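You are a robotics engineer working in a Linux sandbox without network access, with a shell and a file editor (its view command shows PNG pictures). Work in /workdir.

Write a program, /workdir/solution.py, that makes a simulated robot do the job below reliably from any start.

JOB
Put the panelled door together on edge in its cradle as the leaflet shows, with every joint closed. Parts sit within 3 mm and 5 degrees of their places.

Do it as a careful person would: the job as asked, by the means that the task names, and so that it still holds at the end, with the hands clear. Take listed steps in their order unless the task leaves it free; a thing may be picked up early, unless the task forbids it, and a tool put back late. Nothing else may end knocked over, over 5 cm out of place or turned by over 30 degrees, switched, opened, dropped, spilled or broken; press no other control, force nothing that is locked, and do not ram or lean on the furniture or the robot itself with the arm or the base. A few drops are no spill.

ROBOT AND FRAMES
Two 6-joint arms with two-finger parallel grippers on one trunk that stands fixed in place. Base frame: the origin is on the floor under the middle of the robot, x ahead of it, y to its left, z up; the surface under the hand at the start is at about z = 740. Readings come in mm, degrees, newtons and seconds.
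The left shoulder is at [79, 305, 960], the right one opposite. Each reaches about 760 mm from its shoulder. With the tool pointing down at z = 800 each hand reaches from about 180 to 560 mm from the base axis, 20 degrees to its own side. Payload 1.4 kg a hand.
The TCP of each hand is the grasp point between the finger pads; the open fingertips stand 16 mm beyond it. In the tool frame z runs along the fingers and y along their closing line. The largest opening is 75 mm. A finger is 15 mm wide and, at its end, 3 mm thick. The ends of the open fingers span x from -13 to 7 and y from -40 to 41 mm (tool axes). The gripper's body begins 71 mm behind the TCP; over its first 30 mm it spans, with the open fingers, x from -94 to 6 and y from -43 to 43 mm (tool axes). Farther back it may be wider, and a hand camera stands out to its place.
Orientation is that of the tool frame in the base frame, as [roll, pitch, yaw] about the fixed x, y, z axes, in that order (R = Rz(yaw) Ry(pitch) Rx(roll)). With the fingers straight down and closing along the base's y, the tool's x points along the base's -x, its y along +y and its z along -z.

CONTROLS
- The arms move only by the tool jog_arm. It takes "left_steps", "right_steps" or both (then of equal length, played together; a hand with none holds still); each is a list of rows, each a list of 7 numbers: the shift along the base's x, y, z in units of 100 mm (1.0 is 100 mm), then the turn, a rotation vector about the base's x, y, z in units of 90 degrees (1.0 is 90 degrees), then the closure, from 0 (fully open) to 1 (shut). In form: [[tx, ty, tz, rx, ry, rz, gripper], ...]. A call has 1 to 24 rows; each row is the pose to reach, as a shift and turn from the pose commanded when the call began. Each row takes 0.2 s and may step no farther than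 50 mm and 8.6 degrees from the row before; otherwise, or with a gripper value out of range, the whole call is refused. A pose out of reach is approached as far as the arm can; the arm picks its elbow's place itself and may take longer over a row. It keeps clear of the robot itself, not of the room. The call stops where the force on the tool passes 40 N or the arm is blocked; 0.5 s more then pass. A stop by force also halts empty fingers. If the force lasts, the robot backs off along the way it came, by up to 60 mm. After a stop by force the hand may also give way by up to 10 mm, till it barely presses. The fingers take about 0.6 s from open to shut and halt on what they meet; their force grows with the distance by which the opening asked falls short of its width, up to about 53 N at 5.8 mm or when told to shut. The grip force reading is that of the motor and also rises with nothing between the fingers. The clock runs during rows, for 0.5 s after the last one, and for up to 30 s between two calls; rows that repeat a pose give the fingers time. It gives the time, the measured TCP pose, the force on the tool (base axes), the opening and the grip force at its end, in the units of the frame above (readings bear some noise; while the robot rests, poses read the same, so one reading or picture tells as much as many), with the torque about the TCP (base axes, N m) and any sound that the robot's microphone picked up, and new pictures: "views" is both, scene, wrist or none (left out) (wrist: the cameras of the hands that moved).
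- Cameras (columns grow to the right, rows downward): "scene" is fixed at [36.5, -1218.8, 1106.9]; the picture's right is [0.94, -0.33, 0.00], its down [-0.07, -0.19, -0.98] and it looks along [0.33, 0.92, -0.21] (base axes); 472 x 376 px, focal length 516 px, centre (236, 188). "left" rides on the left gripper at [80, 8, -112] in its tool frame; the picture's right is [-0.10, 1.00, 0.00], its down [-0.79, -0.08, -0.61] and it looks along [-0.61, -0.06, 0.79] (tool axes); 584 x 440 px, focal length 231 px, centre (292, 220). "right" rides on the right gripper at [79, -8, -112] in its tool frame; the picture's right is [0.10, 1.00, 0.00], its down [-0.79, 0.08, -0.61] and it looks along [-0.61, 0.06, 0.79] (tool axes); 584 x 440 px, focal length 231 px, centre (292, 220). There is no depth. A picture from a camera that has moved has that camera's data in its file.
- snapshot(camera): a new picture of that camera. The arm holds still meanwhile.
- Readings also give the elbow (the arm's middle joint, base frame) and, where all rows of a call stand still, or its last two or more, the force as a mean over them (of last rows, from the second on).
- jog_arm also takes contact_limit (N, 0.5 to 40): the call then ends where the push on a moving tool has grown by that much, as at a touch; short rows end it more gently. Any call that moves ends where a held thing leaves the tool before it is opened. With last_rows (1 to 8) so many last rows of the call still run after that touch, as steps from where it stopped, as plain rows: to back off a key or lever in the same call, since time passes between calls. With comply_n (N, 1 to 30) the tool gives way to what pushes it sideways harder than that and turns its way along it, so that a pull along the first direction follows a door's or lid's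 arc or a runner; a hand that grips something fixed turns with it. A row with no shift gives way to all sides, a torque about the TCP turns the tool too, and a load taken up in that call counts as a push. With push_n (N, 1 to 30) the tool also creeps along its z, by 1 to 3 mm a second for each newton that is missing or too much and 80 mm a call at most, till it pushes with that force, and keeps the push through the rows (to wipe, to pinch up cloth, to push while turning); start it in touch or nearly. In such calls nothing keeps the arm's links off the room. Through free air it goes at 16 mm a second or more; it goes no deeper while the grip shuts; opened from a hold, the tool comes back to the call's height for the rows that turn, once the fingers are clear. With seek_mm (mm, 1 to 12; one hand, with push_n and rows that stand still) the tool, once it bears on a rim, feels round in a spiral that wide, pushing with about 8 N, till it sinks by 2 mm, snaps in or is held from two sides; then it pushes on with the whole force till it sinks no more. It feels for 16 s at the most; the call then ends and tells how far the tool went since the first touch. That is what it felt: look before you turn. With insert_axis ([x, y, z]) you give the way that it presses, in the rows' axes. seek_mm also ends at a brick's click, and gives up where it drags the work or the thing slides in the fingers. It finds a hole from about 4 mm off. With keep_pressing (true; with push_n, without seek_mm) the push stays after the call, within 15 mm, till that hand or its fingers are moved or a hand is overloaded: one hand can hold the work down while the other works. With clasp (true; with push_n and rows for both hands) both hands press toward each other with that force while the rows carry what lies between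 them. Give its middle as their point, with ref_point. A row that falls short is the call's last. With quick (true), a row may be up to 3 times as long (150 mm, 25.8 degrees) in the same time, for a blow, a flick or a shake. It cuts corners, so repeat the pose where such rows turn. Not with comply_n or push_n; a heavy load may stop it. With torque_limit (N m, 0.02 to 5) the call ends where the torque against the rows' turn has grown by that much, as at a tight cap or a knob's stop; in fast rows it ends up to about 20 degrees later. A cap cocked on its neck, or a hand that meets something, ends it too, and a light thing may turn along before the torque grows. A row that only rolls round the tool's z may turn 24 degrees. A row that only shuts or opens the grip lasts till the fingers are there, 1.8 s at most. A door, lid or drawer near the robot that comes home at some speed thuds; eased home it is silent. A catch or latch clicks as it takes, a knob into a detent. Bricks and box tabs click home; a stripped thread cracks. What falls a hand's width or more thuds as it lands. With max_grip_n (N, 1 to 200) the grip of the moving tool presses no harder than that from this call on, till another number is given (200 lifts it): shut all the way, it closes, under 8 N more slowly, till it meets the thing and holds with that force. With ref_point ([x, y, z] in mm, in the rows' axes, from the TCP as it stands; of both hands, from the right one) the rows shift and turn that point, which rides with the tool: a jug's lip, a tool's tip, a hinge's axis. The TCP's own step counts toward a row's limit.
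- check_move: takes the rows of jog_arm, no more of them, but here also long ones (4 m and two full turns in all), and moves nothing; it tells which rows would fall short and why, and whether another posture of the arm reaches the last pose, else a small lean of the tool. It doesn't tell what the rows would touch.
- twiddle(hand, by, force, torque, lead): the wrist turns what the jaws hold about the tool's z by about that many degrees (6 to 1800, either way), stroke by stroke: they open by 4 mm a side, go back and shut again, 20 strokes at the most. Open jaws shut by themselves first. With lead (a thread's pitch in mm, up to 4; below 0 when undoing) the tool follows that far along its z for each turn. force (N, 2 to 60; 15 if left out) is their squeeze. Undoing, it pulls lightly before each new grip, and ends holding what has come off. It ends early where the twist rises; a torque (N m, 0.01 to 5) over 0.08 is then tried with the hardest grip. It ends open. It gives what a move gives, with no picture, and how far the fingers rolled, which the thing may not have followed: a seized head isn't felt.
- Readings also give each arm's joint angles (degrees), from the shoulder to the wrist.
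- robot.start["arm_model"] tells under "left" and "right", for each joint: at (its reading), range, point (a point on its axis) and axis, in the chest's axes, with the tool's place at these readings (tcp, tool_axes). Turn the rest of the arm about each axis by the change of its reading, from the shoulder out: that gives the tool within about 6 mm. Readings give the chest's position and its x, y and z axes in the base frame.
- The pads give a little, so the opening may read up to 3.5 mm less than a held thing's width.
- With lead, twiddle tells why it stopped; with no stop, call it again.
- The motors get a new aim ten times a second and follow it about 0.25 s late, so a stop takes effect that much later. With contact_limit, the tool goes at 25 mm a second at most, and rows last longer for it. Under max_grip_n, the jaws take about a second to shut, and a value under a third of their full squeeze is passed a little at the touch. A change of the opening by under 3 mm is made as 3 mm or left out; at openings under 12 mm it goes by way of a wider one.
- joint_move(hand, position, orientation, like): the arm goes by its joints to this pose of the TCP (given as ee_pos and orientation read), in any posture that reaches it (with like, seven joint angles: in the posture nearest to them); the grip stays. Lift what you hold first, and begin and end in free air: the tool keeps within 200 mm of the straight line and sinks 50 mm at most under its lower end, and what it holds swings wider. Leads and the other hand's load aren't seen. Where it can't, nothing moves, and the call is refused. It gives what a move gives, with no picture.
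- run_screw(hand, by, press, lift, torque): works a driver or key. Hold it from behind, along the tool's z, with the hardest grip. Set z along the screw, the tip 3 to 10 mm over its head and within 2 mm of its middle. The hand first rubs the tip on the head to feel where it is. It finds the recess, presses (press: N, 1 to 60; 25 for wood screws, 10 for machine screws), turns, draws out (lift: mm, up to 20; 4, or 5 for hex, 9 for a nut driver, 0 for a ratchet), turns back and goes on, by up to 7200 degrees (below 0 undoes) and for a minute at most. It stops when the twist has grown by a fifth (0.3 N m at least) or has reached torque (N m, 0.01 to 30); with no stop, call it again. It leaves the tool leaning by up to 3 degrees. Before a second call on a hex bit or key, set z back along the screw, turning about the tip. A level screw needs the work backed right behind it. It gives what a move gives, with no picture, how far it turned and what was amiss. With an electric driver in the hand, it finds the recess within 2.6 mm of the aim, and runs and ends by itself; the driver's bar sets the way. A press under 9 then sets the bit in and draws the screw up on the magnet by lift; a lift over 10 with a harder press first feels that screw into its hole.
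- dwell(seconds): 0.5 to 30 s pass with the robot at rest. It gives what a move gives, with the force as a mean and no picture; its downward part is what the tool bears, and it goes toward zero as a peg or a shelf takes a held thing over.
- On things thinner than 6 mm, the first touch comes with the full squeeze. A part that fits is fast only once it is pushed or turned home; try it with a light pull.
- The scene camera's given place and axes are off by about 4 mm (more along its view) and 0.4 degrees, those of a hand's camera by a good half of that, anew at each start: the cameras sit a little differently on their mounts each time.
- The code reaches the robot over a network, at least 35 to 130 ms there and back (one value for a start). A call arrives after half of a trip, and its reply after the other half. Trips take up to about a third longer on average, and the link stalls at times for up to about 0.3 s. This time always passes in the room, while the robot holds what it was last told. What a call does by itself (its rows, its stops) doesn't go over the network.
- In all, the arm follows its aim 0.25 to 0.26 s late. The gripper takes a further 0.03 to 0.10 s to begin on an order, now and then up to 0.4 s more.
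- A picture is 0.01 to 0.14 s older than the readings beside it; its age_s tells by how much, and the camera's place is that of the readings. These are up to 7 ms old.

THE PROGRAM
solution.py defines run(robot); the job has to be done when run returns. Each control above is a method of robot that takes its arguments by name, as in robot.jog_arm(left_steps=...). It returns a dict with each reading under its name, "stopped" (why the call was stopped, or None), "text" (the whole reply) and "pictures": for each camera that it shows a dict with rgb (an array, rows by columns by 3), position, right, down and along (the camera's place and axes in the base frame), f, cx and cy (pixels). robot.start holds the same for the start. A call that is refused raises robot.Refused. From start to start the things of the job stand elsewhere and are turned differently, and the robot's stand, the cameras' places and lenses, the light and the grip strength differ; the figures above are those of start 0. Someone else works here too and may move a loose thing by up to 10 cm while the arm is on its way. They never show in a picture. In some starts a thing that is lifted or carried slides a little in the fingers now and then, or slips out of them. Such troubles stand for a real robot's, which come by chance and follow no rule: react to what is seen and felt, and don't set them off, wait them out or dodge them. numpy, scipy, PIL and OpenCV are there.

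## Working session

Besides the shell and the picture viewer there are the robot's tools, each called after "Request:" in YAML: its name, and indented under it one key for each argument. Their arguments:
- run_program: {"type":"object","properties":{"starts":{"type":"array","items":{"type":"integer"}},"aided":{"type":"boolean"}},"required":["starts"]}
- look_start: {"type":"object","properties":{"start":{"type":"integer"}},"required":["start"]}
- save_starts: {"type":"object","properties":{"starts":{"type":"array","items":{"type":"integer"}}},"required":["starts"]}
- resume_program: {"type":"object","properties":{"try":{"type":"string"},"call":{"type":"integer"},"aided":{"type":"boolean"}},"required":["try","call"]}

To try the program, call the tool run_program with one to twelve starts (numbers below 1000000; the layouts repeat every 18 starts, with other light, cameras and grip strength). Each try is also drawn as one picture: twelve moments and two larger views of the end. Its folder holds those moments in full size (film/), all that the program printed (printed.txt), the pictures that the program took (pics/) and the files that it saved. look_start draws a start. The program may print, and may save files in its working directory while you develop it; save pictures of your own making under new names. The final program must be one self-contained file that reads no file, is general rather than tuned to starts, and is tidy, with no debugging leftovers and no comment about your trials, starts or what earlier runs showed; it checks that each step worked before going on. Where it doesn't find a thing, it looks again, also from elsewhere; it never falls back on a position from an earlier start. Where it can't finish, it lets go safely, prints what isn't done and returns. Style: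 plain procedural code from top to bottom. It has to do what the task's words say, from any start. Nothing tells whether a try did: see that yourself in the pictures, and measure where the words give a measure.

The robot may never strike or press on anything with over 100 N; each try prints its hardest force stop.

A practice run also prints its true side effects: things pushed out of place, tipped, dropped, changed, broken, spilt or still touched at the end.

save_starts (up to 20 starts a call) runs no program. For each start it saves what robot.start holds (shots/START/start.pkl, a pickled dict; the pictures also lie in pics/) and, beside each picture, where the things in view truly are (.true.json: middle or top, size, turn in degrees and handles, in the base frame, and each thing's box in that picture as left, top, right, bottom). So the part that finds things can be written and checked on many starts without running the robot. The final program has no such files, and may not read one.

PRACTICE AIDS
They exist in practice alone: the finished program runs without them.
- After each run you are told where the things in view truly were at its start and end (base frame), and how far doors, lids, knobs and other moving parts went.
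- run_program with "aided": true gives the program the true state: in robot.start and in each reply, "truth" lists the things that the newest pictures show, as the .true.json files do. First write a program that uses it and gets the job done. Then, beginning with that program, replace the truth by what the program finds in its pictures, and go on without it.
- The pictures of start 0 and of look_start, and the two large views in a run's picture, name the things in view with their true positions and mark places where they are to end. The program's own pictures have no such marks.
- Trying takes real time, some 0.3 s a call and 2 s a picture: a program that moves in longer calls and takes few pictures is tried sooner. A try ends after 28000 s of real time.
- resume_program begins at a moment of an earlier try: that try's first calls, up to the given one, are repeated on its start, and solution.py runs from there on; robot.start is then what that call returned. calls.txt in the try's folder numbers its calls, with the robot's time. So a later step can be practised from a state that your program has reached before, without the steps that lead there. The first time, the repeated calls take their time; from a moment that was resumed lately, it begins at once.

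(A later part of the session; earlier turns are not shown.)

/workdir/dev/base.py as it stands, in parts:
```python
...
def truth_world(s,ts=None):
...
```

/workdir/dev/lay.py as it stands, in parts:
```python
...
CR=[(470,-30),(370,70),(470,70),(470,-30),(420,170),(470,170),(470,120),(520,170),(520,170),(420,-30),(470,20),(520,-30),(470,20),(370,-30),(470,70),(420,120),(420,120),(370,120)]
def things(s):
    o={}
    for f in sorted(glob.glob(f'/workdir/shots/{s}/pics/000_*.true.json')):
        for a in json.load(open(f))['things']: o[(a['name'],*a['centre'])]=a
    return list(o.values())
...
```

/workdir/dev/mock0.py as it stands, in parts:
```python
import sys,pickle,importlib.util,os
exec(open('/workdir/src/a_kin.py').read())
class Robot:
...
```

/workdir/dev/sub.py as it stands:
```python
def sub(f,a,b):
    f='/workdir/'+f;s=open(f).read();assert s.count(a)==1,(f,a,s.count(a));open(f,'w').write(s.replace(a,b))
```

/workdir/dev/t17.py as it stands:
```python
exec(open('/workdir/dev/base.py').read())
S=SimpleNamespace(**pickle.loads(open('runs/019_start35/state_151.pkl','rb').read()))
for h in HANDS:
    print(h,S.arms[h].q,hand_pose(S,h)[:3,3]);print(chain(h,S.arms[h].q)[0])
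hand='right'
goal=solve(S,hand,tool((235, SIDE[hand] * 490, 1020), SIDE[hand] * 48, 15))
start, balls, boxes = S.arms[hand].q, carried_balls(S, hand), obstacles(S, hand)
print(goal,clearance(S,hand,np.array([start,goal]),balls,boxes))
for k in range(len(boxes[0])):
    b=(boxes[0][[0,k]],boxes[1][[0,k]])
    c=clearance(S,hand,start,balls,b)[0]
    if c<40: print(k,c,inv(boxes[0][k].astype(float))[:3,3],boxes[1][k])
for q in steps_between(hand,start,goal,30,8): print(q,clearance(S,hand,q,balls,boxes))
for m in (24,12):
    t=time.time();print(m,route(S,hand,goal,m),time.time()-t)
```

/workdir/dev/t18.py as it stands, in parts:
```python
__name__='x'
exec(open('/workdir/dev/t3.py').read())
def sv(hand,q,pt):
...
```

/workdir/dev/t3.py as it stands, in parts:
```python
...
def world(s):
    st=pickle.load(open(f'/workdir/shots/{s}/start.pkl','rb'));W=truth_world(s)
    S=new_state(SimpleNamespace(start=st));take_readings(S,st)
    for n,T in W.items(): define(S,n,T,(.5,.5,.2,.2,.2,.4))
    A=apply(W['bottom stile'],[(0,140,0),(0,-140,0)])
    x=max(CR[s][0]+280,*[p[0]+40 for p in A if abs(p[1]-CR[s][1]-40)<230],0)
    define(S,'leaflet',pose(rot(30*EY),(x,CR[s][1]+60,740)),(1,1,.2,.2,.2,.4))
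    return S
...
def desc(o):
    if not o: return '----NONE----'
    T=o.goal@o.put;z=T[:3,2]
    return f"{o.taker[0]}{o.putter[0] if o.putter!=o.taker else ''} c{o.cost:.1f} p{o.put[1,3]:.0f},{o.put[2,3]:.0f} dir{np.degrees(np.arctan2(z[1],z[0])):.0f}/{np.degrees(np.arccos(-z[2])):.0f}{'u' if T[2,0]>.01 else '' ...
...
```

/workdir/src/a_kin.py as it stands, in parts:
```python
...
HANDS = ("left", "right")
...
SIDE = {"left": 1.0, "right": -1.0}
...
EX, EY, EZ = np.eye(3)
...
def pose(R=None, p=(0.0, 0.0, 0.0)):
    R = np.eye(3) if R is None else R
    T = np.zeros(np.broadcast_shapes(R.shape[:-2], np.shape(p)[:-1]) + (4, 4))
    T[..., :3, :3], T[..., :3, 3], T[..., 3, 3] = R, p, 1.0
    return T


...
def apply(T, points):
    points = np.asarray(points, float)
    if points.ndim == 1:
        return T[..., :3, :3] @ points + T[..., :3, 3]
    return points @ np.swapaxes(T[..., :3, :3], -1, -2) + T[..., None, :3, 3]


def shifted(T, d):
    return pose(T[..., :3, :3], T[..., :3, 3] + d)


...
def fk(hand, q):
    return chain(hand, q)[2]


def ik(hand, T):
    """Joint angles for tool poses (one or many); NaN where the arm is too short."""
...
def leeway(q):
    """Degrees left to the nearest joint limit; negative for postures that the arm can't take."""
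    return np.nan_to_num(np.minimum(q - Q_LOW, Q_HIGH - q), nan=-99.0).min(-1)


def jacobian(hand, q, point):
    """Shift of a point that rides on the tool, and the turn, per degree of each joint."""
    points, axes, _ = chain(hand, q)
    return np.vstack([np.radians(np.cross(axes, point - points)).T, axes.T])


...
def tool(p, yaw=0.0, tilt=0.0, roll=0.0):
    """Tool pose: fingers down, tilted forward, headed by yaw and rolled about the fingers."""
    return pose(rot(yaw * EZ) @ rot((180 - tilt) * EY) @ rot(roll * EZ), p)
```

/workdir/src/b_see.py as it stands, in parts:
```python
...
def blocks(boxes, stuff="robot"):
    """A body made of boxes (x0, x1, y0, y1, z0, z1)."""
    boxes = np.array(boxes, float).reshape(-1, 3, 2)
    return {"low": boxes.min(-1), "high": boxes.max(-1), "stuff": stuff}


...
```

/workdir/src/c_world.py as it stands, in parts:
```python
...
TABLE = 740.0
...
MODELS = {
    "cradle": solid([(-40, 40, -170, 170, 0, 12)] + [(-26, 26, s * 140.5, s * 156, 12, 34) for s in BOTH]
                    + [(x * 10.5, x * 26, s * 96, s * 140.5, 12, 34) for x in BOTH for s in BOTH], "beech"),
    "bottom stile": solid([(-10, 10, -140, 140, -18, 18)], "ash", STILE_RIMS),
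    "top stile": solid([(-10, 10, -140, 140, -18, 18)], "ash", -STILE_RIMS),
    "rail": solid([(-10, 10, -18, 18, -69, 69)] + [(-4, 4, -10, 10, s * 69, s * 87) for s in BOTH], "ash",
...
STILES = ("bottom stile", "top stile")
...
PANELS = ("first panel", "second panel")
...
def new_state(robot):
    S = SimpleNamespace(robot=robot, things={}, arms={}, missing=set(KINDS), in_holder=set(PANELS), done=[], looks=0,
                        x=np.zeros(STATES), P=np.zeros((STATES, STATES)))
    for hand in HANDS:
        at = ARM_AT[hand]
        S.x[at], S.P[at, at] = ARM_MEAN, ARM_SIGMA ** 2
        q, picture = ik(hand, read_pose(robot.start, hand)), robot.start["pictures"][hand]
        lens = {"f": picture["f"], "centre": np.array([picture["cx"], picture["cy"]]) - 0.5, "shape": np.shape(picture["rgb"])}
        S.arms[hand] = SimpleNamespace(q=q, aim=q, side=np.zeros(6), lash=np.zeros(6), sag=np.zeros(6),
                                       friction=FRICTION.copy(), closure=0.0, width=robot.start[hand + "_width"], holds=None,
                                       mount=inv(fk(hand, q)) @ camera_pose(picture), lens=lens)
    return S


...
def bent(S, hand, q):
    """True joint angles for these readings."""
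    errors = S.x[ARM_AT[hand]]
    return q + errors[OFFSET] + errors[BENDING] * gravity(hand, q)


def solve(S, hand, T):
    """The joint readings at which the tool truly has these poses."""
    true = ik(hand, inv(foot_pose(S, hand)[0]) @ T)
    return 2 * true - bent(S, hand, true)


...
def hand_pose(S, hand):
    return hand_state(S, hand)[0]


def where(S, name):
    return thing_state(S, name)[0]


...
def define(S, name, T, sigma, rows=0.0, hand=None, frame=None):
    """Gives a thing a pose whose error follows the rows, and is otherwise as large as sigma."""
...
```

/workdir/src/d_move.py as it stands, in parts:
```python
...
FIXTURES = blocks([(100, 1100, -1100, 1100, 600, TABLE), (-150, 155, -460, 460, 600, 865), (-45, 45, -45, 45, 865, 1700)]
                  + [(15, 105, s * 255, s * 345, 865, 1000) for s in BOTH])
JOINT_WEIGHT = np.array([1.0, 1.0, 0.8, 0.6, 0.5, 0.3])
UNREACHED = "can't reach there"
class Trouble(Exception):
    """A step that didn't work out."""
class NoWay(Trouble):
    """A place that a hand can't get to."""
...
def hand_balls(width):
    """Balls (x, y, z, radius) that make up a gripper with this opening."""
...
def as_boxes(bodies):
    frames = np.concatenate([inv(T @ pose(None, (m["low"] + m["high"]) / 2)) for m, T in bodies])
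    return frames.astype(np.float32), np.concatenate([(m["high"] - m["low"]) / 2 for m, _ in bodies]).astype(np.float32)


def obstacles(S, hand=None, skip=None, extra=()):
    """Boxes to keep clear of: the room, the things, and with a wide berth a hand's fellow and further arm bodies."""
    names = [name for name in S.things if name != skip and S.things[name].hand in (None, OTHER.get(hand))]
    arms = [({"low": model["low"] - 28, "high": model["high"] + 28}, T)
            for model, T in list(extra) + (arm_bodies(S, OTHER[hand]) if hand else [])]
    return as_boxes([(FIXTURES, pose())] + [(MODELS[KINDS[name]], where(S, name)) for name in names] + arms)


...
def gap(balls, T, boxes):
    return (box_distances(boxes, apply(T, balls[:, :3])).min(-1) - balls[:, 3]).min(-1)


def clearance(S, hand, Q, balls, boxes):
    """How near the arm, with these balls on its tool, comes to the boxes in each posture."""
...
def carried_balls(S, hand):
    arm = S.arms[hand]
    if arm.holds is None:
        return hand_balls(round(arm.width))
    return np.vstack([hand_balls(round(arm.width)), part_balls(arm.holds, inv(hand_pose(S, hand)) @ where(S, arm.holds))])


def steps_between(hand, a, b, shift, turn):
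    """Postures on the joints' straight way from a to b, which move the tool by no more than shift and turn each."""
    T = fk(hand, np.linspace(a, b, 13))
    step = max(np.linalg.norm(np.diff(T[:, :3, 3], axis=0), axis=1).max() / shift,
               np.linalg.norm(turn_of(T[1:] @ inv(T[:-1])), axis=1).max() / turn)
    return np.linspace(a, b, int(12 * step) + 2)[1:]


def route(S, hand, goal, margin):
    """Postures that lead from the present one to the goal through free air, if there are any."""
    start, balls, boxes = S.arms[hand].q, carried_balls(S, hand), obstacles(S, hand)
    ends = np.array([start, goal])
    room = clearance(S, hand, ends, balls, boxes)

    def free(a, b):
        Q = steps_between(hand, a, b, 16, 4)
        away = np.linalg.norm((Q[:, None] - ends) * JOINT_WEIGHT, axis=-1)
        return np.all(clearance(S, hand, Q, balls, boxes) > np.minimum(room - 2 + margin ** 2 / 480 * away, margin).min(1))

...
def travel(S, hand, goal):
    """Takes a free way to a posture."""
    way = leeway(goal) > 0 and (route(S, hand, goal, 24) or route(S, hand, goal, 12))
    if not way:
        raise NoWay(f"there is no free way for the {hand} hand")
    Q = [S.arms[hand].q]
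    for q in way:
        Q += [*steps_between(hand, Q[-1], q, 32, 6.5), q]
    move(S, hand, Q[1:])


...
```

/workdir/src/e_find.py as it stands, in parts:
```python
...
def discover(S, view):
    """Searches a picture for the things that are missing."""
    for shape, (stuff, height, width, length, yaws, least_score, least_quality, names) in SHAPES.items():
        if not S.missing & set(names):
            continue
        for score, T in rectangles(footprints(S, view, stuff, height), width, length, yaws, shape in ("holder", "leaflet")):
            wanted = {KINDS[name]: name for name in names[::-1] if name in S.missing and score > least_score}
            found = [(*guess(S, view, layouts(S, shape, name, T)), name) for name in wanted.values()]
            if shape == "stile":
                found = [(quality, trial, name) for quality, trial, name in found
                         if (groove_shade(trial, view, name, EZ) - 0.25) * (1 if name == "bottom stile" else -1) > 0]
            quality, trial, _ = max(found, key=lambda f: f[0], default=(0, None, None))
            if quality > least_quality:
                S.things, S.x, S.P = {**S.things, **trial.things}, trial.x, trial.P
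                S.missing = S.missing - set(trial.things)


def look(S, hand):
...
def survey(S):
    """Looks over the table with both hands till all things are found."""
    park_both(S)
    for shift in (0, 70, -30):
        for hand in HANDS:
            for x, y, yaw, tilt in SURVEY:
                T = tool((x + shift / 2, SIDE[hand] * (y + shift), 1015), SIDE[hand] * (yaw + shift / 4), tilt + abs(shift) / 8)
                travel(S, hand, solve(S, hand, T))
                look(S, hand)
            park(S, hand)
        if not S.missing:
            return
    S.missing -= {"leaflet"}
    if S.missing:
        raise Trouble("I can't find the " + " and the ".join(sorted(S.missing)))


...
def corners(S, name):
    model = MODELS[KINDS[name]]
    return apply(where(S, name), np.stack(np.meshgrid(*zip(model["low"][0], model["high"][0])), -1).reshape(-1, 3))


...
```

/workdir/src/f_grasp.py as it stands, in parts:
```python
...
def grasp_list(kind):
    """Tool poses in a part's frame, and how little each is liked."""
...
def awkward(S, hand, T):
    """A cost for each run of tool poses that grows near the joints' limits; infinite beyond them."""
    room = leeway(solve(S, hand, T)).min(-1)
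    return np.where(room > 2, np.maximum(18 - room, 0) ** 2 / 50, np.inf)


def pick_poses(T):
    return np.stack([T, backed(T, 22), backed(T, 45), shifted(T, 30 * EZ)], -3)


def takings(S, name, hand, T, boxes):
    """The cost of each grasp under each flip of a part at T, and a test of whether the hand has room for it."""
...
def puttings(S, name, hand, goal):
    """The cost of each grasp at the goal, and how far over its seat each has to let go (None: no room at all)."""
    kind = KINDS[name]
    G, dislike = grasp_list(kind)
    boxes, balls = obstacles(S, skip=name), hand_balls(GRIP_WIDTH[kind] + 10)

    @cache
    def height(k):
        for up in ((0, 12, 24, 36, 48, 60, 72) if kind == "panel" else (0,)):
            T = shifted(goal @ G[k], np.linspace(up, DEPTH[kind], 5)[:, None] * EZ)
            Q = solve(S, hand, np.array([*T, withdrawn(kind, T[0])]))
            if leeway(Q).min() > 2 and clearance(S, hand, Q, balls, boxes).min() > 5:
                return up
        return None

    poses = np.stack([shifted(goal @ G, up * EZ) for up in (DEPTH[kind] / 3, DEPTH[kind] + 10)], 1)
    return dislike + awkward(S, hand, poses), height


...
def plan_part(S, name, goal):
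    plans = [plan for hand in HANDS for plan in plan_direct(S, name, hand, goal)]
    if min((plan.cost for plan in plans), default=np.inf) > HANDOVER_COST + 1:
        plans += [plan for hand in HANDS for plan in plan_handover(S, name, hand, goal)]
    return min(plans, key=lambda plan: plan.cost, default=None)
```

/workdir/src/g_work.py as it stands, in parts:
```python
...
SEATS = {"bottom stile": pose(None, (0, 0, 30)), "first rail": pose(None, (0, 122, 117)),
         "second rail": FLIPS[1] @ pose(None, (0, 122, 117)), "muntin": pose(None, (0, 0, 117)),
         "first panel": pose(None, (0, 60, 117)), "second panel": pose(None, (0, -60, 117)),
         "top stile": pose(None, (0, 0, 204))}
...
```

```bash
cd /workdir; cat dev/lay.py | head -30; cat > dev/t20.py <<'E'
exec(open('/workdir/dev/base.py').read())
for s in range(18):
    ts=things(s);W=truth_world(s)
    A=np.vstack([apply(W[n],[(0,140,0),(0,-140,0)]) for n in STILES])
    print(s,CR[s],'stile ymax %.0f'%A[:,1].max(),[(n[:3],W[n][:2,3].round().astype(int).tolist(),round(np.degrees(np.arctan2(W[n][1,1],W[n][0,1])))) for n in STILES+('holder',)],[(t['name'][-6:],np.round(t['centre']).astype(int).tolist()) for t in ts if 'drawer' in t['name']][:1])
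for t in things(0): print({k:v for k,v in t.items() if k in('name','size','centre','yaw')})
E
python3 dev/t20.py
```

```text
import json,glob
CR=[(470,-30),(370,70),(470,70),(470,-30),(420,170),(470,170),(470,120),(520,170),(520,170),(420,-30),(470,20),(520,-30),(470,20),(370,-30),(470,70),(420,120),(420,120),(370,120)]
def things(s):
    o={}
    for f in sorted(glob.glob(f'/workdir/shots/{s}/pics/000_*.true.json')):
        for a in json.load(open(f))['things']: o[(a['name'],*a['centre'])]=a
    return list(o.values())
if __name__=='__main__':
  for s in range(18):
    t=things(s)
    print(s,CR[s],' '.join(f"{a['name'].split()[-1][:3]}{'B' if a['tilt']==180 else ''}({a['centre'][0]:.0f},{a['centre'][1]:.0f},{a['yaw']:.0f})" for a in t if  a['name'] in('panel holder','walnut panel') or 'leaflet' in a['name']))
0 (470, -30) stile ymax 398 [('bot', [597, 9], -73), ('top', [494, 339], 25), ('hol', [566, -348], -123)] [('drawer', [326, 595, 760])]
1 (370, 70) stile ymax 458 [('bot', [258, 57], -84), ('top', [418, 417], 17), ('hol', [471, -231], -67)] [('drawer', [339, 695, 760])]
2 (470, 70) stile ymax 432 [('bot', [341, 245], -127), ('top', [406, 425], 3), ('hol', [564, -276], -107)] []
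3 (470, -30) stile ymax 342 [('bot', [549, 30], -91), ('top', [560, 311], -13), ('hol', [655, -342], -122)] [('drawer', [326, 595, 760])]
4 (420, 170) stile ymax 502 [('bot', [388, 395], -7), ('top', [391, 483], 8), ('hol', [538, -120], -118)] []
5 (470, 170) stile ymax 397 [('bot', [615, 158], 104), ('top', [523, 385], -5), ('hol', [582, -100], -98)] []
6 (470, 120) stile ymax 506 [('bot', [596, 226], 116), ('top', [488, 479], -11), ('hol', [584, -103], -94)] [('drawer', [326, 745, 760])]
7 (520, 170) stile ymax 565 [('bot', [457, 434], -175), ('top', [495, 536], -12), ('hol', [638, -118], -63)] []
8 (520, 170) stile ymax 555 [('bot', [388, 136], 104), ('top', [541, 555], 0), ('hol', [616, -176], -116)] []
9 (420, -30) stile ymax 346 [('bot', [432, 204], 169), ('top', [373, 329], -7), ('hol', [539, -286], -94)] []
10 (470, 20) stile ymax 370 [('bot', [332, 76], 92), ('top', [415, 348], 9), ('hol', [586, -244], -84)] []
11 (520, -30) stile ymax 306 [('bot', [391, 85], -122), ('top', [497, 291], -6), ('hol', [632, -360], -84)] [('drawer', [376, 595, 760])]
12 (470, 20) stile ymax 395 [('bot', [417, 230], 23), ('top', [485, 373], 9), ('hol', [642, -258], -53)] []
13 (370, -30) stile ymax 346 [('bot', [306, 219], -165), ('top', [354, 339], -3), ('hol', [450, -311], -76)] []
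14 (470, 70) stile ymax 388 [('bot', [345, 138], -68), ('top', [400, 386], 1), ('hol', [672, -176], -87)] [('drawer', [326, 695, 760])]
15 (420, 120) stile ymax 504 [('bot', [464, 332], 150), ('top', [445, 487], -7), ('hol', [537, -100], -94)] []
16 (420, 120) stile ymax 486 [('bot', [307, 257], 89), ('top', [433, 462], -10), ('hol', [555, -140], -74)] []
17 (370, 120) stile ymax 655 [('bot', [324, 594], -154), ('top', [334, 349], 21), ('hol', [558, -140], -88)] []
{'name': 'ash stile', 'centre': [597.0, 9.0, 758.0], 'size': [280.0, 20.0, 36.0], 'yaw': -73.0}
{'name': 'ash stile', 'centre': [494.0, 339.0, 758.0], 'size': [280.0, 20.0, 36.0], 'yaw': 25.0}
{'name': 'ash rail', 'centre': [347.0, -213.0, 750.0], 'size': [36.0, 20.0, 174.0], 'yaw': -106.0}
{'name': 'ash rail', 'centre': [339.0, -420.0, 750.0], 'size': [36.0, 20.0, 174.0], 'yaw': -97.0}
{'name': 'ash muntin', 'centre': [338.0, -339.0, 750.0], 'size': [32.0, 20.0, 174.0], 'yaw': -79.0}
{'name': 'walnut panel', 'centre': [544.0, -334.0, 823.0], 'size': [100.0, 11.0, 150.0], 'yaw': -123.0}
{'name': 'walnut panel', 'centre': [588.0, -363.0, 823.0], 'size': [100.0, 11.0, 150.0], 'yaw': -123.0}
{'name': 'model drawer', 'centre': [326.0, 595.0, 760.0], 'size': [61.0, 82.0, 41.0], 'yaw': -87.0}
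{'name': 'model drawer', 'centre': [439.0, 595.0, 760.0], 'size': [61.0, 82.0, 41.0], 'yaw': -90.0}
{'name': 'model drawer', 'centre': [552.0, 595.0, 760.0], 'size': [61.0, 82.0, 41.0], 'yaw': -93.0}
{'name': 'striped model door', 'centre': [331.0, 725.0, 793.0], 'size': [98.0, 12.0, 89.0], 'yaw': -90.0}
{'name': 'striped model door', 'centre': [369.0, 725.0, 793.0], 'size': [98.0, 12.0, 89.0], 'yaw': -90.0}
{'name': 'panel holder', 'centre': [566.0, -348.0, 752.0], 'size': [130.0, 96.0, 25.0], 'yaw': -123.0}
{'name': 'narrow model backboard', 'centre': [411.0, 725.0, 793.0], 'size': [68.0, 4.0, 89.0], 'yaw': -90.0}
{'name': 'narrow model backboard', 'centre': [449.0, 725.0, 793.0], 'size': [68.0, 4.0, 89.0], 'yaw': -90.0}
{'name': 'back holder', 'centre': [430.0, 725.0, 753.0], 'size': [116.0, 218.0, 26.0], 'yaw': -90.0}
```

```bash
cd /workdir; cat dev/sub.py; cat > /tmp/e.py <<'E'
exec(open('dev/sub.py').read())
s=open('src/d_move.py').read()
a=s.index('def route(');b=s.index('    def free(a, b):')
s=s[:a]+'''def way_out(S, hand, q):
    """Postures that lead step by step from a narrow place to where there is more room."""
    balls, boxes, rng = carried_balls(S, hand), obstacles(S, hand), np.random.default_rng(0)
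    way, room = [q], clearance(S, hand, q, balls, boxes)[0]
    for _ in range(40):
        Q = way[-1] + rng.normal(size=(60, 6)) * np.clip(room / 14, 0.3, 1.2) / JOINT_WEIGHT
        rooms = np.where(leeway(Q) > 0, clearance(S, hand, Q, balls, boxes), -np.inf)
        if rooms.max() > room:
            way, room = way + [Q[rooms.argmax()]], rooms.max()
        if room > 30:
            break
    return way


def route(S, hand, start, goal, margin):
    """Postures that lead from the start to the goal through free air, if there are any."""
    balls, boxes = carried_balls(S, hand), obstacles(S, hand)
    ends = np.array([start, goal])
    room = clearance(S, hand, ends, balls, boxes)

'''+s[b:]
open('src/d_move.py','w').write(s)
sub('src/d_move.py','''    way = leeway(goal) > 0 and (route(S, hand, goal, 24) or route(S, hand, goal, 12))
    if not way:
        raise NoWay(f"there is no free way for the {hand} hand")
    Q = [S.arms[hand].q]
    for q in way:
        Q += [*steps_between(hand, Q[-1], q, 32, 6.5), q]
''','''    if leeway(goal) <= 0:
        raise NoWay(f"the {hand} hand {UNREACHED}")
    Q, out, back = [S.arms[hand].q], [], []
    way = route(S, hand, Q[0], goal, 24)
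    if not way:
        out, back = way_out(S, hand, Q[0]), way_out(S, hand, goal)[::-1]
        way = route(S, hand, out[-1], back[0], 24) or route(S, hand, out[-1], back[0], 12)
    if not way:
        raise NoWay(f"there is no free way for the {hand} hand")
    for q in out[1:] + way + back[1:]:
        Q += [*steps_between(hand, Q[-1], q, 32, 6.5), q]
''')
sub('src/d_move.py','''    return as_boxes([(FIXTURES, pose())] +''','''    beyond = blocks([(100, 1100, S.left_end, 1200, 600, TABLE + 115)])
    return as_boxes([(FIXTURES, pose()), (beyond, pose())] +''')
sub('src/c_world.py','''looks=0,
''','''looks=0,
                        left_end=400.0, ''')
sub('src/c_world.py','left_end=400.0,                         x=','left_end=400.0, x=')
sub('src/e_find.py','''        if not S.missing:
            return
    S.missing -= {"leaflet"}
    if S.missing:
        raise Trouble("I can't find the " + " and the ".join(sorted(S.missing)))
''','''        if not S.missing:
            break
    S.missing -= {"leaflet"}
    if S.missing:
        raise Trouble("I can't find the " + " and the ".join(sorted(S.missing)))
''')
sub('src/e_find.py','''                S.missing = S.missing - set(trial.things)
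''','''                S.missing = S.missing - set(trial.things)
                S.left_end = max(S.left_end, *(corners(S, name)[:, 1].max() + 80 for name in S.things if name != "leaflet"), 0)
''')
sub('src/a_kin.py','''    return np.vstack([np.radians(np.cross(axes, point - points)).T, axes.T])''','''    return np.swapaxes(np.concatenate([np.radians(np.cross(axes, point[..., None, :] - points)), axes], -1), -1, -2)''')
sub('src/f_grasp.py','''    return dislike + awkward(S, hand, poses), height''','''    return dislike + awkward(S, hand, poses) + clumsy(S, hand, poses[:, 1]), height''')
sub('src/f_grasp.py','''def pick_poses''','''def clumsy(S, hand, T):
    """A cost for each tool pose that grows as the arm nears a singular posture, where it follows badly."""
    J = jacobian(hand, np.nan_to_num(solve(S, hand, T)), T[:, :3, 3]) * np.repeat((0.0573, 0.1), 3)[:, None]
    return (np.maximum(0.032 - np.linalg.svd(J, compute_uv=False)[:, -1], 0) / 0.01) ** 2


def pick_poses''')
E
python3 /tmp/e.py; sed -i 's/route(S,hand,goal,m)/route(S,hand,way_out(S,hand,start)[-1],goal,m),len(way_out(S,hand,start))/; s/^S=SimpleNamespace(\(.*\))$/S=SimpleNamespace(\1);S.left_end=700/' dev/t17.py; python3 dev/t17.py | tail -2; sed -i 's/^    return S$/    S.left_end=max(corners(S,n)[:,1].max() for n in STILES)+80\n    return S/' dev/t3.py; python3 dev/t3.py
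```

```text
def sub(f,a,b):
    f='/workdir/'+f;s=open(f).read();assert s.count(a)==1,(f,a,s.count(a));open(f,'w').write(s.replace(a,b))
24 [] 3 2.587982416152954
12 [] 3 2.5086934566497803
0 (470, -30) 3.2s botile: l c2.3 p0,10 dir-90/40 h0 | firail: r c0.2 p0,-17 dir0/70 h0 | secail: rl c7.1 p-0,11 dir-0/60 h0 z1086 | muntin: r c0.2 p0,-17 dir0/70 h0 | firnel: r c4.1 p16,54 dir90/60 h36 | secnel: r c2.4 p0,54 dir90/60 h12 | topile: l c3.2 p18,3 dir-90/45 h0
1 (370, 70) 3.5s botile: l c0.1 p0,3 dir-90/0 h0 | firail: r c1.6 p0,-17 dir0/70 h0 | secail: rl c6.1 p-0,39 dir-0/65 h0 z1119 | muntin: r c0.5 p0,-17 dir0/70 h0 | firnel: rl c4.6 p0,54 dir-90/50 h0 z1038 | secnel: r c0.4 p0,54 dir90/40 h0 | topile: l c0.8 p0,3 dir-90/15 h0
2 (470, 70) 3.0s botile: l c0.5 p0,3 dir-90/0 h0 | firail: r c1.3 p0,-17 dir0/75 h0 | secail: rl c5.8 p-0,25 dir-0/65 h0 z1119 | muntin: r c0.4 p0,-17 dir0/75 h0 | firnel: rl c7.9 p-16,54 dir-90/60 h12 z1171 | secnel: r c2.8 p0,54 dir90/60 h12 | topile: l c1.8 p0,3 dir-90/35 h0
3 (470, -30) 3.2s botile: l c1.9 p0,10 dir-90/30 h0 | firail: r c0.5 p0,-17 dir0/75 h0 | secail: rl c6.5 p-0,25 dir-0/65 h0 z1119 | muntin: r c0.5 p0,-17 dir0/75 h0 | firnel: r c4.1 p16,54 dir90/60 h36 | secnel: r c3.2 p0,54 dir90/60 h12 | topile: l c3.2 p18,3 dir-90/45 h0
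4 (420, 170) 2.7s botile: l c0.1 p0,3 dir-90/0 h0 | firail: rl c6.0 p0,-3 dir0/55 h0 z1067 | secail: rl c5.8 p-0,25 dir-0/65 h0 z1119 | muntin: r c1.2 p0,-17 dir0/75 h0 | firnel: ----NONE---- | secnel: r c1.7 p0,54 dir90/60 h12 | topile: l c0.9 p0,3 dir-90/10u h0
5 (470, 170) 3.0s botile: l c2.1 p0,10 dir-90/40 h0 | firail: l c4.3 p0,-45 dir0/70 h0 | secail: rl c5.8 p-0,25 dir-0/65 h0 z1119 | muntin: r c0.9 p0,-17 dir0/75 h0 | firnel: lr c9.6 p0,54 dir90/100 h72 z1091 | secnel: r c2.7 p0,54 dir90/70 h24 | topile: l c2.0 p0,3 dir-90/35 h0
6 (470, 120) 2.2s botile: l c1.3 p0,10 dir-90/20 h0 | firail: r c2.7 p0,11 dir0/90 h0 | secail: rl c6.2 p-0,39 dir-0/65 h0 z1119 | muntin: r c0.6 p0,-17 dir0/75 h0 | firnel: ----NONE---- | secnel: r c2.8 p0,54 dir90/70 h24 | topile: l c1.6 p0,3 dir-90/35 h0
7 (520, 170) 4.2s botile: l c0.5 p0,3 dir-90/0 h0 | firail: rl c6.0 p0,-3 dir0/65 h0 z988 | secail: rl c5.8 p-0,25 dir-0/65 h0 z1119 | muntin: r c0.9 p0,-17 dir0/80 h0 | firnel: ----NONE---- | secnel: lr c8.6 p-32,54 dir90/80 h36 z1017 | topile: lr c10.5 p-36,10 dir90/70 h0 z953
8 (520, 170) 3.1s botile: l c0.5 p0,3 dir-90/0 h0 | firail: rl c7.0 p0,-45 dir0/70 h0 z1066 | secail: rl c5.8 p-0,25 dir-0/65 h0 z1119 | muntin: r c0.9 p0,-17 dir0/80 h0 | firnel: ----NONE---- | secnel: r c3.5 p0,54 dir90/90 h48 | topile: lr c10.7 p-36,10 dir90/70 h0 z1017
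9 (420, -30) 1.7s botile: l c1.2 p0,10 dir-90/15 h0 | firail: r c0.3 p0,-17 dir0/65 h0 | secail: rl c6.4 p-0,25 dir-0/65 h0 z1119 | muntin: r c0.4 p0,-17 dir0/75 h0 | firnel: r c1.7 p16,54 dir90/50 h0 | secnel: r c0.6 p0,54 dir90/50 h0 | topile: l c1.7 p0,3 dir-90/35 h0
10 (470, 20) 5.0s botile: l c1.3 p0,10 dir-90/15 h0 | firail: r c0.9 p0,-17 dir0/80 h0 | secail: rl c5.9 p-0,25 dir-0/65 h0 z1119 | muntin: r c0.2 p0,-17 dir0/70 h0 | firnel: rl c6.3 p-16,54 dir-90/60 h12 z1022 | secnel: ----NONE---- | topile: l c2.5 p0,3 dir-90/35 h0
11 (520, -30) 5.7s botile: r c2.3 p0,10 dir90/35 h0 | firail: r c0.2 p0,-17 dir0/70 h0 | secail: rl c7.0 p-0,25 dir-0/65 h0 z1119 | muntin: r c0.4 p0,-17 dir0/75 h0 | firnel: rl c8.8 p0,54 dir-90/70 h24 z1169 | secnel: r c5.7 p0,54 dir90/70 h24 | topile: l c5.7 p18,10 dir-90/55 h0
12 (470, 20) 3.4s botile: l c1.3 p0,10 dir-90/15 h0 | firail: r c0.4 p0,-17 dir0/70 h0 | secail: rl c5.9 p-0,25 dir-0/65 h0 z1119 | muntin: r c0.2 p0,-17 dir0/70 h0 | firnel: r c6.0 p16,54 dir90/60 h36 | secnel: r c2.7 p0,54 dir90/60 h12 | topile: l c2.5 p0,3 dir-90/35 h0
13 (370, -30) 4.1s botile: l c0.3 p0,3 dir-90/0 h0 | firail: r c1.2 p0,-17 dir0/75 h0 | secail: rl c7.0 p-0,39 dir-0/65 h0 z1119 | muntin: r c0.8 p0,-17 dir0/75 h0 | firnel: rl c3.9 p0,54 dir-90/40 h0 z1038 | secnel: r c0.4 p0,54 dir90/50 h0 | topile: l c1.2 p0,3 dir-90/20 h0
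14 (470, 70) 3.2s botile: l c0.5 p0,3 dir-90/0 h0 | firail: r c1.3 p0,-17 dir0/75 h0 | secail: rl c5.8 p-0,25 dir-0/65 h0 z1119 | muntin: r c0.2 p0,-17 dir0/70 h0 | firnel: rl c8.3 p-32,54 dir-90/60 h36 z1142 | secnel: r c2.7 p0,54 dir90/70 h24 | topile: l c1.8 p0,3 dir-90/35 h0
15 (420, 120) 2.7s botile: l c0.1 p0,3 dir-90/0 h0 | firail: r c3.0 p0,-17 dir0/80 h0 | secail: rl c5.8 p-0,25 dir-0/65 h0 z1119 | muntin: r c0.8 p0,-17 dir0/75 h0 | firnel: l c5.0 p-32,54 dir-90/60 h36 | secnel: r c1.4 p0,54 dir90/60 h12 | topile: l c1.1 p0,3 dir-90/20 h0
16 (420, 120) 4.0s botile: l c0.1 p0,3 dir-90/0 h0 | firail: r c3.0 p0,-17 dir0/80 h0 | secail: rl c5.8 p-0,25 dir-0/65 h0 z1119 | muntin: r c0.4 p0,-17 dir0/65 h0 | firnel: l c5.0 p-32,54 dir-90/60 h36 | secnel: lr c5.9 p0,54 dir90/60 h12 z1159 | topile: l c1.1 p0,3 dir-90/20 h0
17 (370, 120) 3.0s botile: l c0.1 p0,3 dir-90/0 h0 | firail: r c3.7 p0,-17 dir0/75 h0 | secail: rl c6.0 p-0,39 dir-0/65 h0 z1119 | muntin: r c1.7 p0,-45 dir0/70 h0 | firnel: r c3.5 p16,54 dir90/60 h36 | secnel: lr c4.5 p0,54 dir90/50 h0 z1136 | topile: l c0.8 p0,3 dir-90/15 h0
```

```bash
cd /workdir; cat > dev/t17.py <<'E'
exec(open('/workdir/dev/base.py').read())
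S=SimpleNamespace(**pickle.loads(open('runs/019_start35/state_151.pkl','rb').read()));S.left_end=700
hand='right'
goal=solve(S,hand,tool((235, SIDE[hand] * 490, 1020), SIDE[hand] * 48, 15))
start, balls, boxes = S.arms[hand].q, carried_balls(S, hand), obstacles(S, hand)
def per(q):
    return [(k,round(float(c))) for k in range(len(boxes[0])) for c in [clearance(S,hand,q,balls,(boxes[0][[0,k]],boxes[1][[0,k]]))[0]] if c<35]
w=way_out(S,hand,start)
for q in w: print(q,hand_pose(S,hand)[:3,3],fk(hand,q)[:3,3],clearance(S,hand,q,balls,boxes),per(q))
for q in steps_between(hand,w[-1],goal,30,8)[:8]: print(q,clearance(S,hand,q,balls,boxes),per(q))
print(list(S.things))
E
python3 dev/t17.py
```

```text
[ 75.84  65.89  48.86  29.23 153.58  50.54] [334.04 241.81 854.87] [334.3 240.2 859. ] [8.9] [(1, 9), (2, 19), (16, 12), (49, 13)]
[ 75.66  65.94  48.18  28.69 153.56  47.4 ] [334.04 241.81 854.87] [337.07 240.66 863.17] [10.31] [(1, 12), (2, 20), (16, 10), (49, 14)]
[ 75.8   68.06  48.03  27.52 153.9   50.19] [334.04 241.81 854.87] [336.1  242.79 845.18] [10.8] [(0, 34), (1, 11), (2, 21), (3, 34), (4, 34), (5, 34), (6, 34), (7, 34), (8, 34), (9, 34), (10, 34), (11, 34), (12, 34), (13, 31), (14, 34), (15, 34), (16, 11), (17, 34), (18, 34), (19, 34), (20, 34), (21, 34), (22, 34), (23, 34), (24, 34), (25, 34), (26, 34), (27, 34), (28, 34), (29, 34), (30, 34), (31, 34), (32, 34), (33, 34), (34, 34), (35, 34), (36, 34), (37, 34), (38, 34), (39, 34), (40, 34), (41, 34), (42, 34), (43, 34), (44, 34), (45, 34), (46, 34), (47, 34), (48, 34), (49, 12)]
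[ 72.88  66.28  49.29  28.56 152.38  48.94] [-9.92] [(1, 34), (2, 33), (16, -10), (17, 17)]
[ 69.96  64.5   50.55  29.6  150.86  47.7 ] [-11.65] [(16, -12), (17, -4)]
[ 67.04  62.72  51.81  30.64 149.34  46.46] [-9.85] [(16, -10), (17, -3)]
[ 64.11  60.94  53.06  31.67 147.82  45.22] [-3.36] [(16, -3), (17, 7)]
[ 61.19  59.17  54.32  32.71 146.3   43.97] [17.16] [(16, 17), (17, 30)]
[ 58.27  57.39  55.58  33.75 144.79  42.73] [37.51] []
[ 55.35  55.61  56.84  34.79 143.27  41.49] [35.62] []
[ 52.43  53.83  58.1   35.82 141.75  40.25] [34.12] [(4, 34)]
['cradle', 'top stile', 'bottom stile', 'leaflet', 'first rail', 'second rail', 'muntin', 'holder', 'first panel', 'second panel']
```

```bash
cd /workdir; cat > /tmp/e.py <<'E'
s=open('src/d_move.py').read()
a=s.index('def way_out(');b=s.index('def route(')
s=s[:a]+'''def way_out(S, hand, q):
    """Postures on the roomiest straight way from a narrow place to free air."""
    balls, boxes, T = carried_balls(S, hand), obstacles(S, hand), fk(hand, bent(S, hand, q))
    ways = []
    for direction in np.stack(np.meshgrid((-1, -0.3, 0, 0.3, 1), (-1, -0.3, 0, 0.3, 1), (0.01, 1)), -1).reshape(-1, 3):
        Q = solve(S, hand, shifted(T, np.arange(0, 200, 8)[:, None] * direction / np.linalg.norm(direction)))
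        rooms = np.where(leeway(Q) > 0, clearance(S, hand, np.nan_to_num(Q), balls, boxes), -99)
        ways += [(rooms[:n].min() + min(rooms[n - 1], 28) / 5 - n / 50, [q, *Q[1:n]]) for n in range(1, len(Q))]
    return max(ways, key=lambda way: way[0])[1]


'''+s[b:]
open('src/d_move.py','w').write(s)
E
python3 /tmp/e.py; sed -i 's/^for q in w: print.*/for q in w: print(q,fk(hand,q)[:3,3],clearance(S,hand,q,balls,boxes))\nt=time.time();print(route(S,hand,w[-1],goal,24),time.time()-t);sys.exit()/' dev/t17.py; time python3 dev/t17.py
cat > dev/t21.py <<'E'
__name__='x'
exec(open('/workdir/dev/t3.py').read())
for s in (4,6,7,8,10):
    S=world(s);c=where(S,'cradle')
    for n in list(SEATS)[:4]: define(S,n,c@SEATS[n],.1)
    for n in PANELS:
      for g in PANELS:
        goal=c@SEATS[g];G=grasp_list('panel')[0];o=[]
        for h in HANDS:
            cost,height=puttings(S,n,h,goal);ok=[k for k in range(len(G)) if np.isfinite(cost[k]) and height(k) is not None]
            tc,room=takings(S,n,h,where(S,n),obstacles(S));tk=[(f,k) for f in range(4) for k in range(len(G)) if np.isfinite(tc[f,k]) and room(f,k)]
            o.append(f"{h}: puts {len(ok)} {min([cost[k] for k in ok],default=99):.1f} takes {len(tk)}")
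        print(s,n,'->',g,o,desc(plan_part(S,n,goal)))
E
python3 dev/t21.py
```

```text
[ 75.84  65.89  48.86  29.23 153.58  50.54] [334.3 240.2 859. ] [8.9]
[ 75.7   64.28  51.18  30.32 152.42  51.97] [331.67 234.07 857.87] [5.44]
[ 75.55  61.92  54.57  29.03 152.33  51.68] [331.71 228.27 863.34] [5.44]
[ 75.39  59.69  57.66  27.91 152.24  51.38] [331.76 222.48 868.8 ] [5.44]
[ 75.22  57.57  60.51  26.93 152.15  51.08] [331.81 216.69 874.27] [5.44]
[ 75.06  55.53  63.16  26.05 152.06  50.77] [331.86 210.91 879.74] [5.44]
[ 74.89  53.56  65.64  25.28 151.96  50.46] [331.91 205.13 885.21] [5.44]
[ 74.72  51.64  67.97  24.6  151.86  50.15] [331.96 199.35 890.68] [5.44]
[ 74.54  49.78  70.16  23.99 151.76  49.83] [332.01 193.59 896.15] [5.44]
[ 74.36  47.95  72.24  23.45 151.65  49.51] [332.06 187.82 901.62] [5.44]
[ 74.18  46.17  74.2   22.99 151.55  49.18] [332.11 182.06 907.09] [5.45]
[ 73.99  44.42  76.07  22.58 151.43  48.85] [332.17 176.31 912.57] [6.18]
[ 73.79  42.7   77.85  22.24 151.32  48.51] [332.22 170.55 918.05] [7.9]
[ 73.6   41.    79.54  21.95 151.2   48.17] [332.27 164.81 923.53] [10.48]
[ 73.4   39.33  81.15  21.71 151.08  47.82] [332.32 159.06 929.01] [13.74]
[ 73.19  37.68  82.68  21.52 150.96  47.47] [332.37 153.32 934.49] [17.52]
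[ 72.98  36.05  84.14  21.39 150.83  47.11] [332.43 147.58 939.97] [21.68]
[ 72.76  34.44  85.52  21.29 150.69  46.75] [332.48 141.85 945.46] [26.14]
[ 72.54  32.85  86.85  21.25 150.56  46.38] [332.53 136.12 950.95] [30.82]
[array([-46.86,  -6.66, 100.94,  71.1 ,  90.1 ,  -1.99])] 0.012985467910766602
4 first panel -> first panel ['left: puts 0 99.0 takes 0', 'right: puts 1 1.0 takes 142'] ----NONE----
4 first panel -> second panel ['left: puts 50 0.9 takes 0', 'right: puts 40 0.9 takes 142'] r c1.7 p0,54 dir90/60 h12
4 second panel -> first panel ['left: puts 0 99.0 takes 0', 'right: puts 1 1.0 takes 130'] ----NONE----
4 second panel -> second panel ['left: puts 50 0.9 takes 0', 'right: puts 40 0.9 takes 130'] r c1.7 p0,54 dir90/60 h12
6 first panel -> first panel ['left: puts 0 99.0 takes 24', 'right: puts 1 1.0 takes 206'] ----NONE----
6 first panel -> second panel ['left: puts 29 1.8 takes 24', 'right: puts 35 1.6 takes 206'] r c2.5 p0,54 dir90/70 h24
6 second panel -> first panel ['left: puts 0 99.0 takes 0', 'right: puts 1 1.0 takes 46'] ----NONE----
6 second panel -> second panel ['left: puts 29 1.8 takes 0', 'right: puts 35 1.6 takes 46'] r c2.8 p0,54 dir90/70 h24
7 first panel -> first panel ['left: puts 0 99.0 takes 0', 'right: puts 1 1.3 takes 0'] ----NONE----
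7 first panel -> second panel ['left: puts 4 4.9 takes 0', 'right: puts 27 1.4 takes 0'] ----NONE----
7 second panel -> first panel ['left: puts 0 99.0 takes 4', 'right: puts 1 1.3 takes 0'] ----NONE----
7 second panel -> second panel ['left: puts 4 4.9 takes 4', 'right: puts 27 1.4 takes 0'] lr c8.6 p-32,54 dir90/80 h36 z1017
8 first panel -> first panel ['left: puts 0 99.0 takes 0', 'right: puts 1 1.3 takes 114'] ----NONE----
8 first panel -> second panel ['left: puts 4 4.9 takes 0', 'right: puts 27 1.4 takes 114'] r c3.4 p0,54 dir90/90 h48
8 second panel -> first panel ['left: puts 0 99.0 takes 0', 'right: puts 1 1.3 takes 78'] ----NONE----
8 second panel -> second panel ['left: puts 4 4.9 takes 0', 'right: puts 27 1.4 takes 78'] r c3.5 p0,54 dir90/90 h48
10 first panel -> first panel ['left: puts 54 1.6 takes 0', 'right: puts 5 3.2 takes 0'] ----NONE----
10 first panel -> second panel ['left: puts 8 2.2 takes 0', 'right: puts 60 1.8 takes 0'] ----NONE----
10 second panel -> first panel ['left: puts 54 1.6 takes 0', 'right: puts 5 3.2 takes 0'] ----NONE----
10 second panel -> second panel ['left: puts 8 2.2 takes 0', 'right: puts 60 1.8 takes 0'] ----NONE----
real	0m0.684s
user	0m0.779s
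sys	0m0.100s
```

```bash
cd /workdir; cat > dev/t22.py <<'E'
__name__='x'
exec(open('/workdir/dev/t3.py').read())
PAR=[(y,z,yaw,tilt) for yaw in (90,-90) for tilt in range(-110,111,5) for y in range(-40,41,10) for z in (66,54,42,30,15,0,-15)]
G=np.array([tool((0,y,z),yaw,tilt) for y,z,yaw,tilt in PAR])
fits=gap(hand_balls(23),G,as_boxes([(MODELS['panel'],pose())]))>2
G=G[fits];PAR=np.array(PAR)[fits]
ups=np.arange(0,157,6)
seen=set()
for s in (4,5,6,7,15,2,11,0):
    S=world(s);c=where(S,'cradle')
    for n in list(SEATS)[:4]: define(S,n,c@SEATS[n],.1)
    boxes=obstacles(S,skip='first panel')
    for g in PANELS:
      goal=c@SEATS[g]
      for h in HANDS:
        T=shifted((goal@G)[:,None],ups[:,None]*EZ);Q=ik(h,T);lw=leeway(Q)
        o=[]
        for lim in (2,-2,-5):
            Q2=Q.copy();Q2[...,3]-=np.clip(Q2[...,3]-60,0,2-lim) 
            lw=leeway(Q2);best=[]
            for k in np.flatnonzero(lw[:,-2]>2):
                ok=(lw[k]>2)&(clearance(S,h,np.nan_to_num(solve(S,h,T[k])),hand_balls(21),boxes)>4);ok[-1]=True
                if ok[-2]:
                    low=ups[np.flatnonzero(~ok).max()+1] if (~ok).any() else 0
                    best.append((low,-lw[k,-2],k))
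            best.sort()
            o.append(f"lim{lim}: n72={sum(b[0]<=72 for b in best)} "+(f"h{best[0][0]} {PAR[best[0][2]]} q={Q[best[0][2],-2].round().astype(int)}" if best else '-'))
        print(s,CR[s],g[:3],h[0],' | '.join(o),flush=True)
E
time python3 dev/t22.py
```

```text
4 (420, 170) fir l lim2: n72=2 h60 [-40  30 -90  40] q=[  6  20  70  85  50 -82] | lim-2: n72=52 h0 [-10  30 -90  35] q=[  3  21  68  89  55 -86] | lim-5: n72=199 h0 [-10  30 -90  35] q=[  3  21  68  89  55 -86]
4 (420, 170) fir r lim2: n72=33 h12 [10 66 90 70] q=[ 48  55  28  34  51 -17] | lim-2: n72=33 h12 [10 66 90 70] q=[ 48  55  28  34  51 -17] | lim-5: n72=33 h12 [10 66 90 70] q=[ 48  55  28  34  51 -17]
4 (420, 170) sec l lim2: n72=394 h0 [-20  66 -90  60] q=[ 14  17  76  65  33 -64] | lim-2: n72=470 h0 [-20  66 -90  60] q=[ 14  17  76  65  33 -64] | lim-5: n72=518 h0 [-20  54 -90  55] q=[ 15  18  75  67  38 -64]
4 (420, 170) sec r lim2: n72=284 h0 [-10  66  90  60] q=[ 38  31  59  43  47 -33] | lim-2: n72=284 h0 [-10  66  90  60] q=[ 38  31  59  43  47 -33] | lim-5: n72=284 h0 [-10  66  90  60] q=[ 38  31  59  43  47 -33]
5 (470, 170) fir l lim2: n72=0 h102 [ 30 -15  90 -25] q=[-10  35  64  85  65  79] | lim-2: n72=0 h90 [ 20   0  90 -35] q=[-11  36  63  88  56  76] | lim-5: n72=1 h60 [-40  30 -90  40] q=[  5  35  48  93  50 -83]
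5 (470, 170) fir r lim2: n72=30 h24 [10 66 90 80] q=[ 43  60  28  17  44 -11] | lim-2: n72=30 h24 [10 66 90 80] q=[ 43  60  28  17  44 -11] | lim-5: n72=30 h24 [10 66 90 80] q=[ 43  60  28  17  44 -11]
5 (470, 170) sec l lim2: n72=208 h0 [-20  66 -90  60] q=[ 12  30  56  74  32 -67] | lim-2: n72=277 h0 [-20  66 -90  60] q=[ 12  30  56  74  32 -67] | lim-5: n72=313 h0 [-20  66 -90  60] q=[ 12  30  56  74  32 -67]
5 (470, 170) sec r lim2: n72=224 h0 [-10  66  90  60] q=[ 34  49  28  59  44 -36] | lim-2: n72=224 h0 [-10  66  90  60] q=[ 34  49  28  59  44 -36] | lim-5: n72=224 h0 [-10  66  90  60] q=[ 34  49  28  59  44 -36]
6 (470, 120) fir l lim2: n72=8 h24 [-40  66 -90  65] q=[  4  32  56  84  25 -81] | lim-2: n72=59 h0 [-20  42 -90  50] q=[  6  33  51  89  40 -81] | lim-5: n72=150 h0 [-20  42 -90  50] q=[  6  33  51  89  40 -81]
6 (470, 120) fir r lim2: n72=32 h18 [10 66 90 75] q=[ 40  49  43  21  42 -17] | lim-2: n72=32 h18 [10 66 90 75] q=[ 40  49  43  21  42 -17] | lim-5: n72=32 h18 [10 66 90 75] q=[ 40  49  43  21  42 -17]
6 (470, 120) sec l lim2: n72=264 h0 [-20  66 -90  60] q=[ 19  31  56  64  35 -56] | lim-2: n72=303 h0 [-20  66 -90  60] q=[ 19  31  56  64  35 -56] | lim-5: n72=323 h0 [-20  66 -90  60] q=[ 19  31  56  64  35 -56]
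6 (470, 120) sec r lim2: n72=247 h0 [-10  66  90  60] q=[ 29  38  46  55  41 -42] | lim-2: n72=247 h0 [-10  66  90  60] q=[ 29  38  46  55  41 -42] | lim-5: n72=247 h0 [-10  66  90  60] q=[ 29  38  46  55  41 -42]
7 (520, 170) fir l lim2: n72=0 - | lim-2: n72=0 - | lim-5: n72=0 -
7 (520, 170) fir r lim2: n72=24 h30 [-10  66  90  90] q=[38 64 30 -4 38  0] | lim-2: n72=24 h30 [-10  66  90  90] q=[38 64 30 -4 38  0] | lim-5: n72=24 h30 [-10  66  90  90] q=[38 64 30 -4 38  0]
7 (520, 170) sec l lim2: n72=53 h6 [-20  66 -90  65] q=[ 10  49  26  85  27 -68] | lim-2: n72=77 h6 [-20  66 -90  65] q=[ 10  49  26  85  27 -68] | lim-5: n72=93 h6 [-20  66 -90  65] q=[ 10  49  26  85  27 -68]
7 (520, 170) sec r lim2: n72=171 h6 [-20  66  90  70] q=[ 28  54  27  47  34 -32] | lim-2: n72=171 h6 [-20  66  90  70] q=[ 28  54  27  47  34 -32] | lim-5: n72=171 h6 [-20  66  90  70] q=[ 28  54  27  47  34 -32]
15 (420, 120) fir l lim2: n72=156 h0 [-20  42 -90  50] q=[  6  19  73  81  40 -80] | lim-2: n72=336 h0 [-20  42 -90  50] q=[  6  19  73  81  40 -80] | lim-5: n72=483 h0 [-20  42 -90  50] q=[  6  19  73  81  40 -80]
15 (420, 120) fir r lim2: n72=52 h6 [20 66 90 65] q=[ 46  48  36  39  51 -22] | lim-2: n72=52 h6 [20 66 90 65] q=[ 46  48  36  39  51 -22] | lim-5: n72=52 h6 [20 66 90 65] q=[ 46  48  36  39  51 -22]
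15 (420, 120) sec l lim2: n72=405 h0 [-20  66 -90  60] q=[ 21  17  76  55  36 -53] | lim-2: n72=451 h0 [-20  66 -90  60] q=[ 21  17  76  55  36 -53] | lim-5: n72=477 h0 [-20  66 -90  60] q=[ 21  17  76  55  36 -53]
15 (420, 120) sec r lim2: n72=322 h0 [20 66 90 60] q=[ 36  28  64  43  45 -35] | lim-2: n72=323 h0 [20 66 90 60] q=[ 36  28  64  43  45 -35] | lim-5: n72=323 h0 [20 66 90 60] q=[ 36  28  64  43  45 -35]
2 (470, 70) fir l lim2: n72=254 h0 [-20  66 -90  60] q=[  9  31  54  79  31 -72] | lim-2: n72=358 h0 [-20  66 -90  60] q=[  9  31  54  79  31 -72] | lim-5: n72=418 h0 [-20  66 -90  60] q=[  9  31  54  79  31 -72]
2 (470, 70) fir r lim2: n72=42 h6 [20 66 90 65] q=[ 38  55  21  51  44 -29] | lim-2: n72=42 h6 [20 66 90 65] q=[ 38  55  21  51  44 -29] | lim-5: n72=42 h6 [20 66 90 65] q=[ 38  55  21  51  44 -29]
2 (470, 70) sec l lim2: n72=214 h0 [-20  66 -90  60] q=[ 25  34  53  58  38 -47] | lim-2: n72=226 h0 [-20  66 -90  60] q=[ 25  34  53  58  38 -47] | lim-5: n72=236 h0 [-20  66 -90  60] q=[ 25  34  53  58  38 -47]
2 (470, 70) sec r lim2: n72=331 h0 [20 66 90 60] q=[ 27  36  50  56  39 -45] | lim-2: n72=338 h0 [20 66 90 60] q=[ 27  36  50  56  39 -45] | lim-5: n72=343 h0 [20 66 90 60] q=[ 27  36  50  56  39 -45]
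11 (520, -30) fir l lim2: n72=273 h6 [ 20  66 -90  70] q=[ 13  41  46  61  24 -55] | lim-2: n72=281 h6 [ 20  66 -90  70] q=[ 13  41  46  61  24 -55] | lim-5: n72=286 h6 [ 20  66 -90  70] q=[ 13  41  46  61  24 -55]
11 (520, -30) fir r lim2: n72=51 h12 [10 66 90 70] q=[ 23  45  42  46  30 -38] | lim-2: n72=52 h12 [10 66 90 70] q=[ 23  45  42  46  30 -38] | lim-5: n72=52 h12 [10 66 90 70] q=[ 23  45  42  46  30 -38]
11 (520, -30) sec l lim2: n72=32 h18 [-10  66 -90  75] q=[ 29  47  44  28  32 -25] | lim-2: n72=32 h18 [-10  66 -90  75] q=[ 29  47  44  28  32 -25] | lim-5: n72=32 h18 [-10  66 -90  75] q=[ 29  47  44  28  32 -25]
11 (520, -30) sec r lim2: n72=211 h6 [20 66 90 65] q=[ 12  47  30  78  28 -63] | lim-2: n72=241 h6 [20 66 90 65] q=[ 12  47  30  78  28 -63] | lim-5: n72=255 h6 [20 66 90 65] q=[ 12  47  30  78  28 -63]
0 (470, -30) fir l lim2: n72=416 h0 [-20  66 -90  60] q=[ 22  32  55  60  37 -51] | lim-2: n72=437 h0 [-20  66 -90  60] q=[ 22  32  55  60  37 -51] | lim-5: n72=454 h0 [-20  66 -90  60] q=[ 22  32  55  60  37 -51]
0 (470, -30) fir r lim2: n72=105 h0 [20 66 90 60] q=[ 29  38  46  55  41 -42] | lim-2: n72=106 h0 [20 66 90 60] q=[ 29  38  46  55  41 -42] | lim-5: n72=108 h0 [20 66 90 60] q=[ 29  38  46  55  41 -42]
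0 (470, -30) sec l lim2: n72=60 h6 [-20  66 -90  65] q=[ 34  42  44  43  41 -32] | lim-2: n72=60 h6 [-20  66 -90  65] q=[ 34  42  44  43  41 -32] | lim-5: n72=60 h6 [-20  66 -90  65] q=[ 34  42  44  43  41 -32]
0 (470, -30) sec r lim2: n72=403 h0 [20 66 90 60] q=[ 15  30  56  69  33 -62] | lim-2: n72=459 h0 [20 66 90 60] q=[ 15  30  56  69  33 -62] | lim-5: n72=485 h0 [20 66 90 60] q=[ 15  30  56  69  33 -62]
real	2m17.495s
user	2m15.563s
sys	0m0.228s
```

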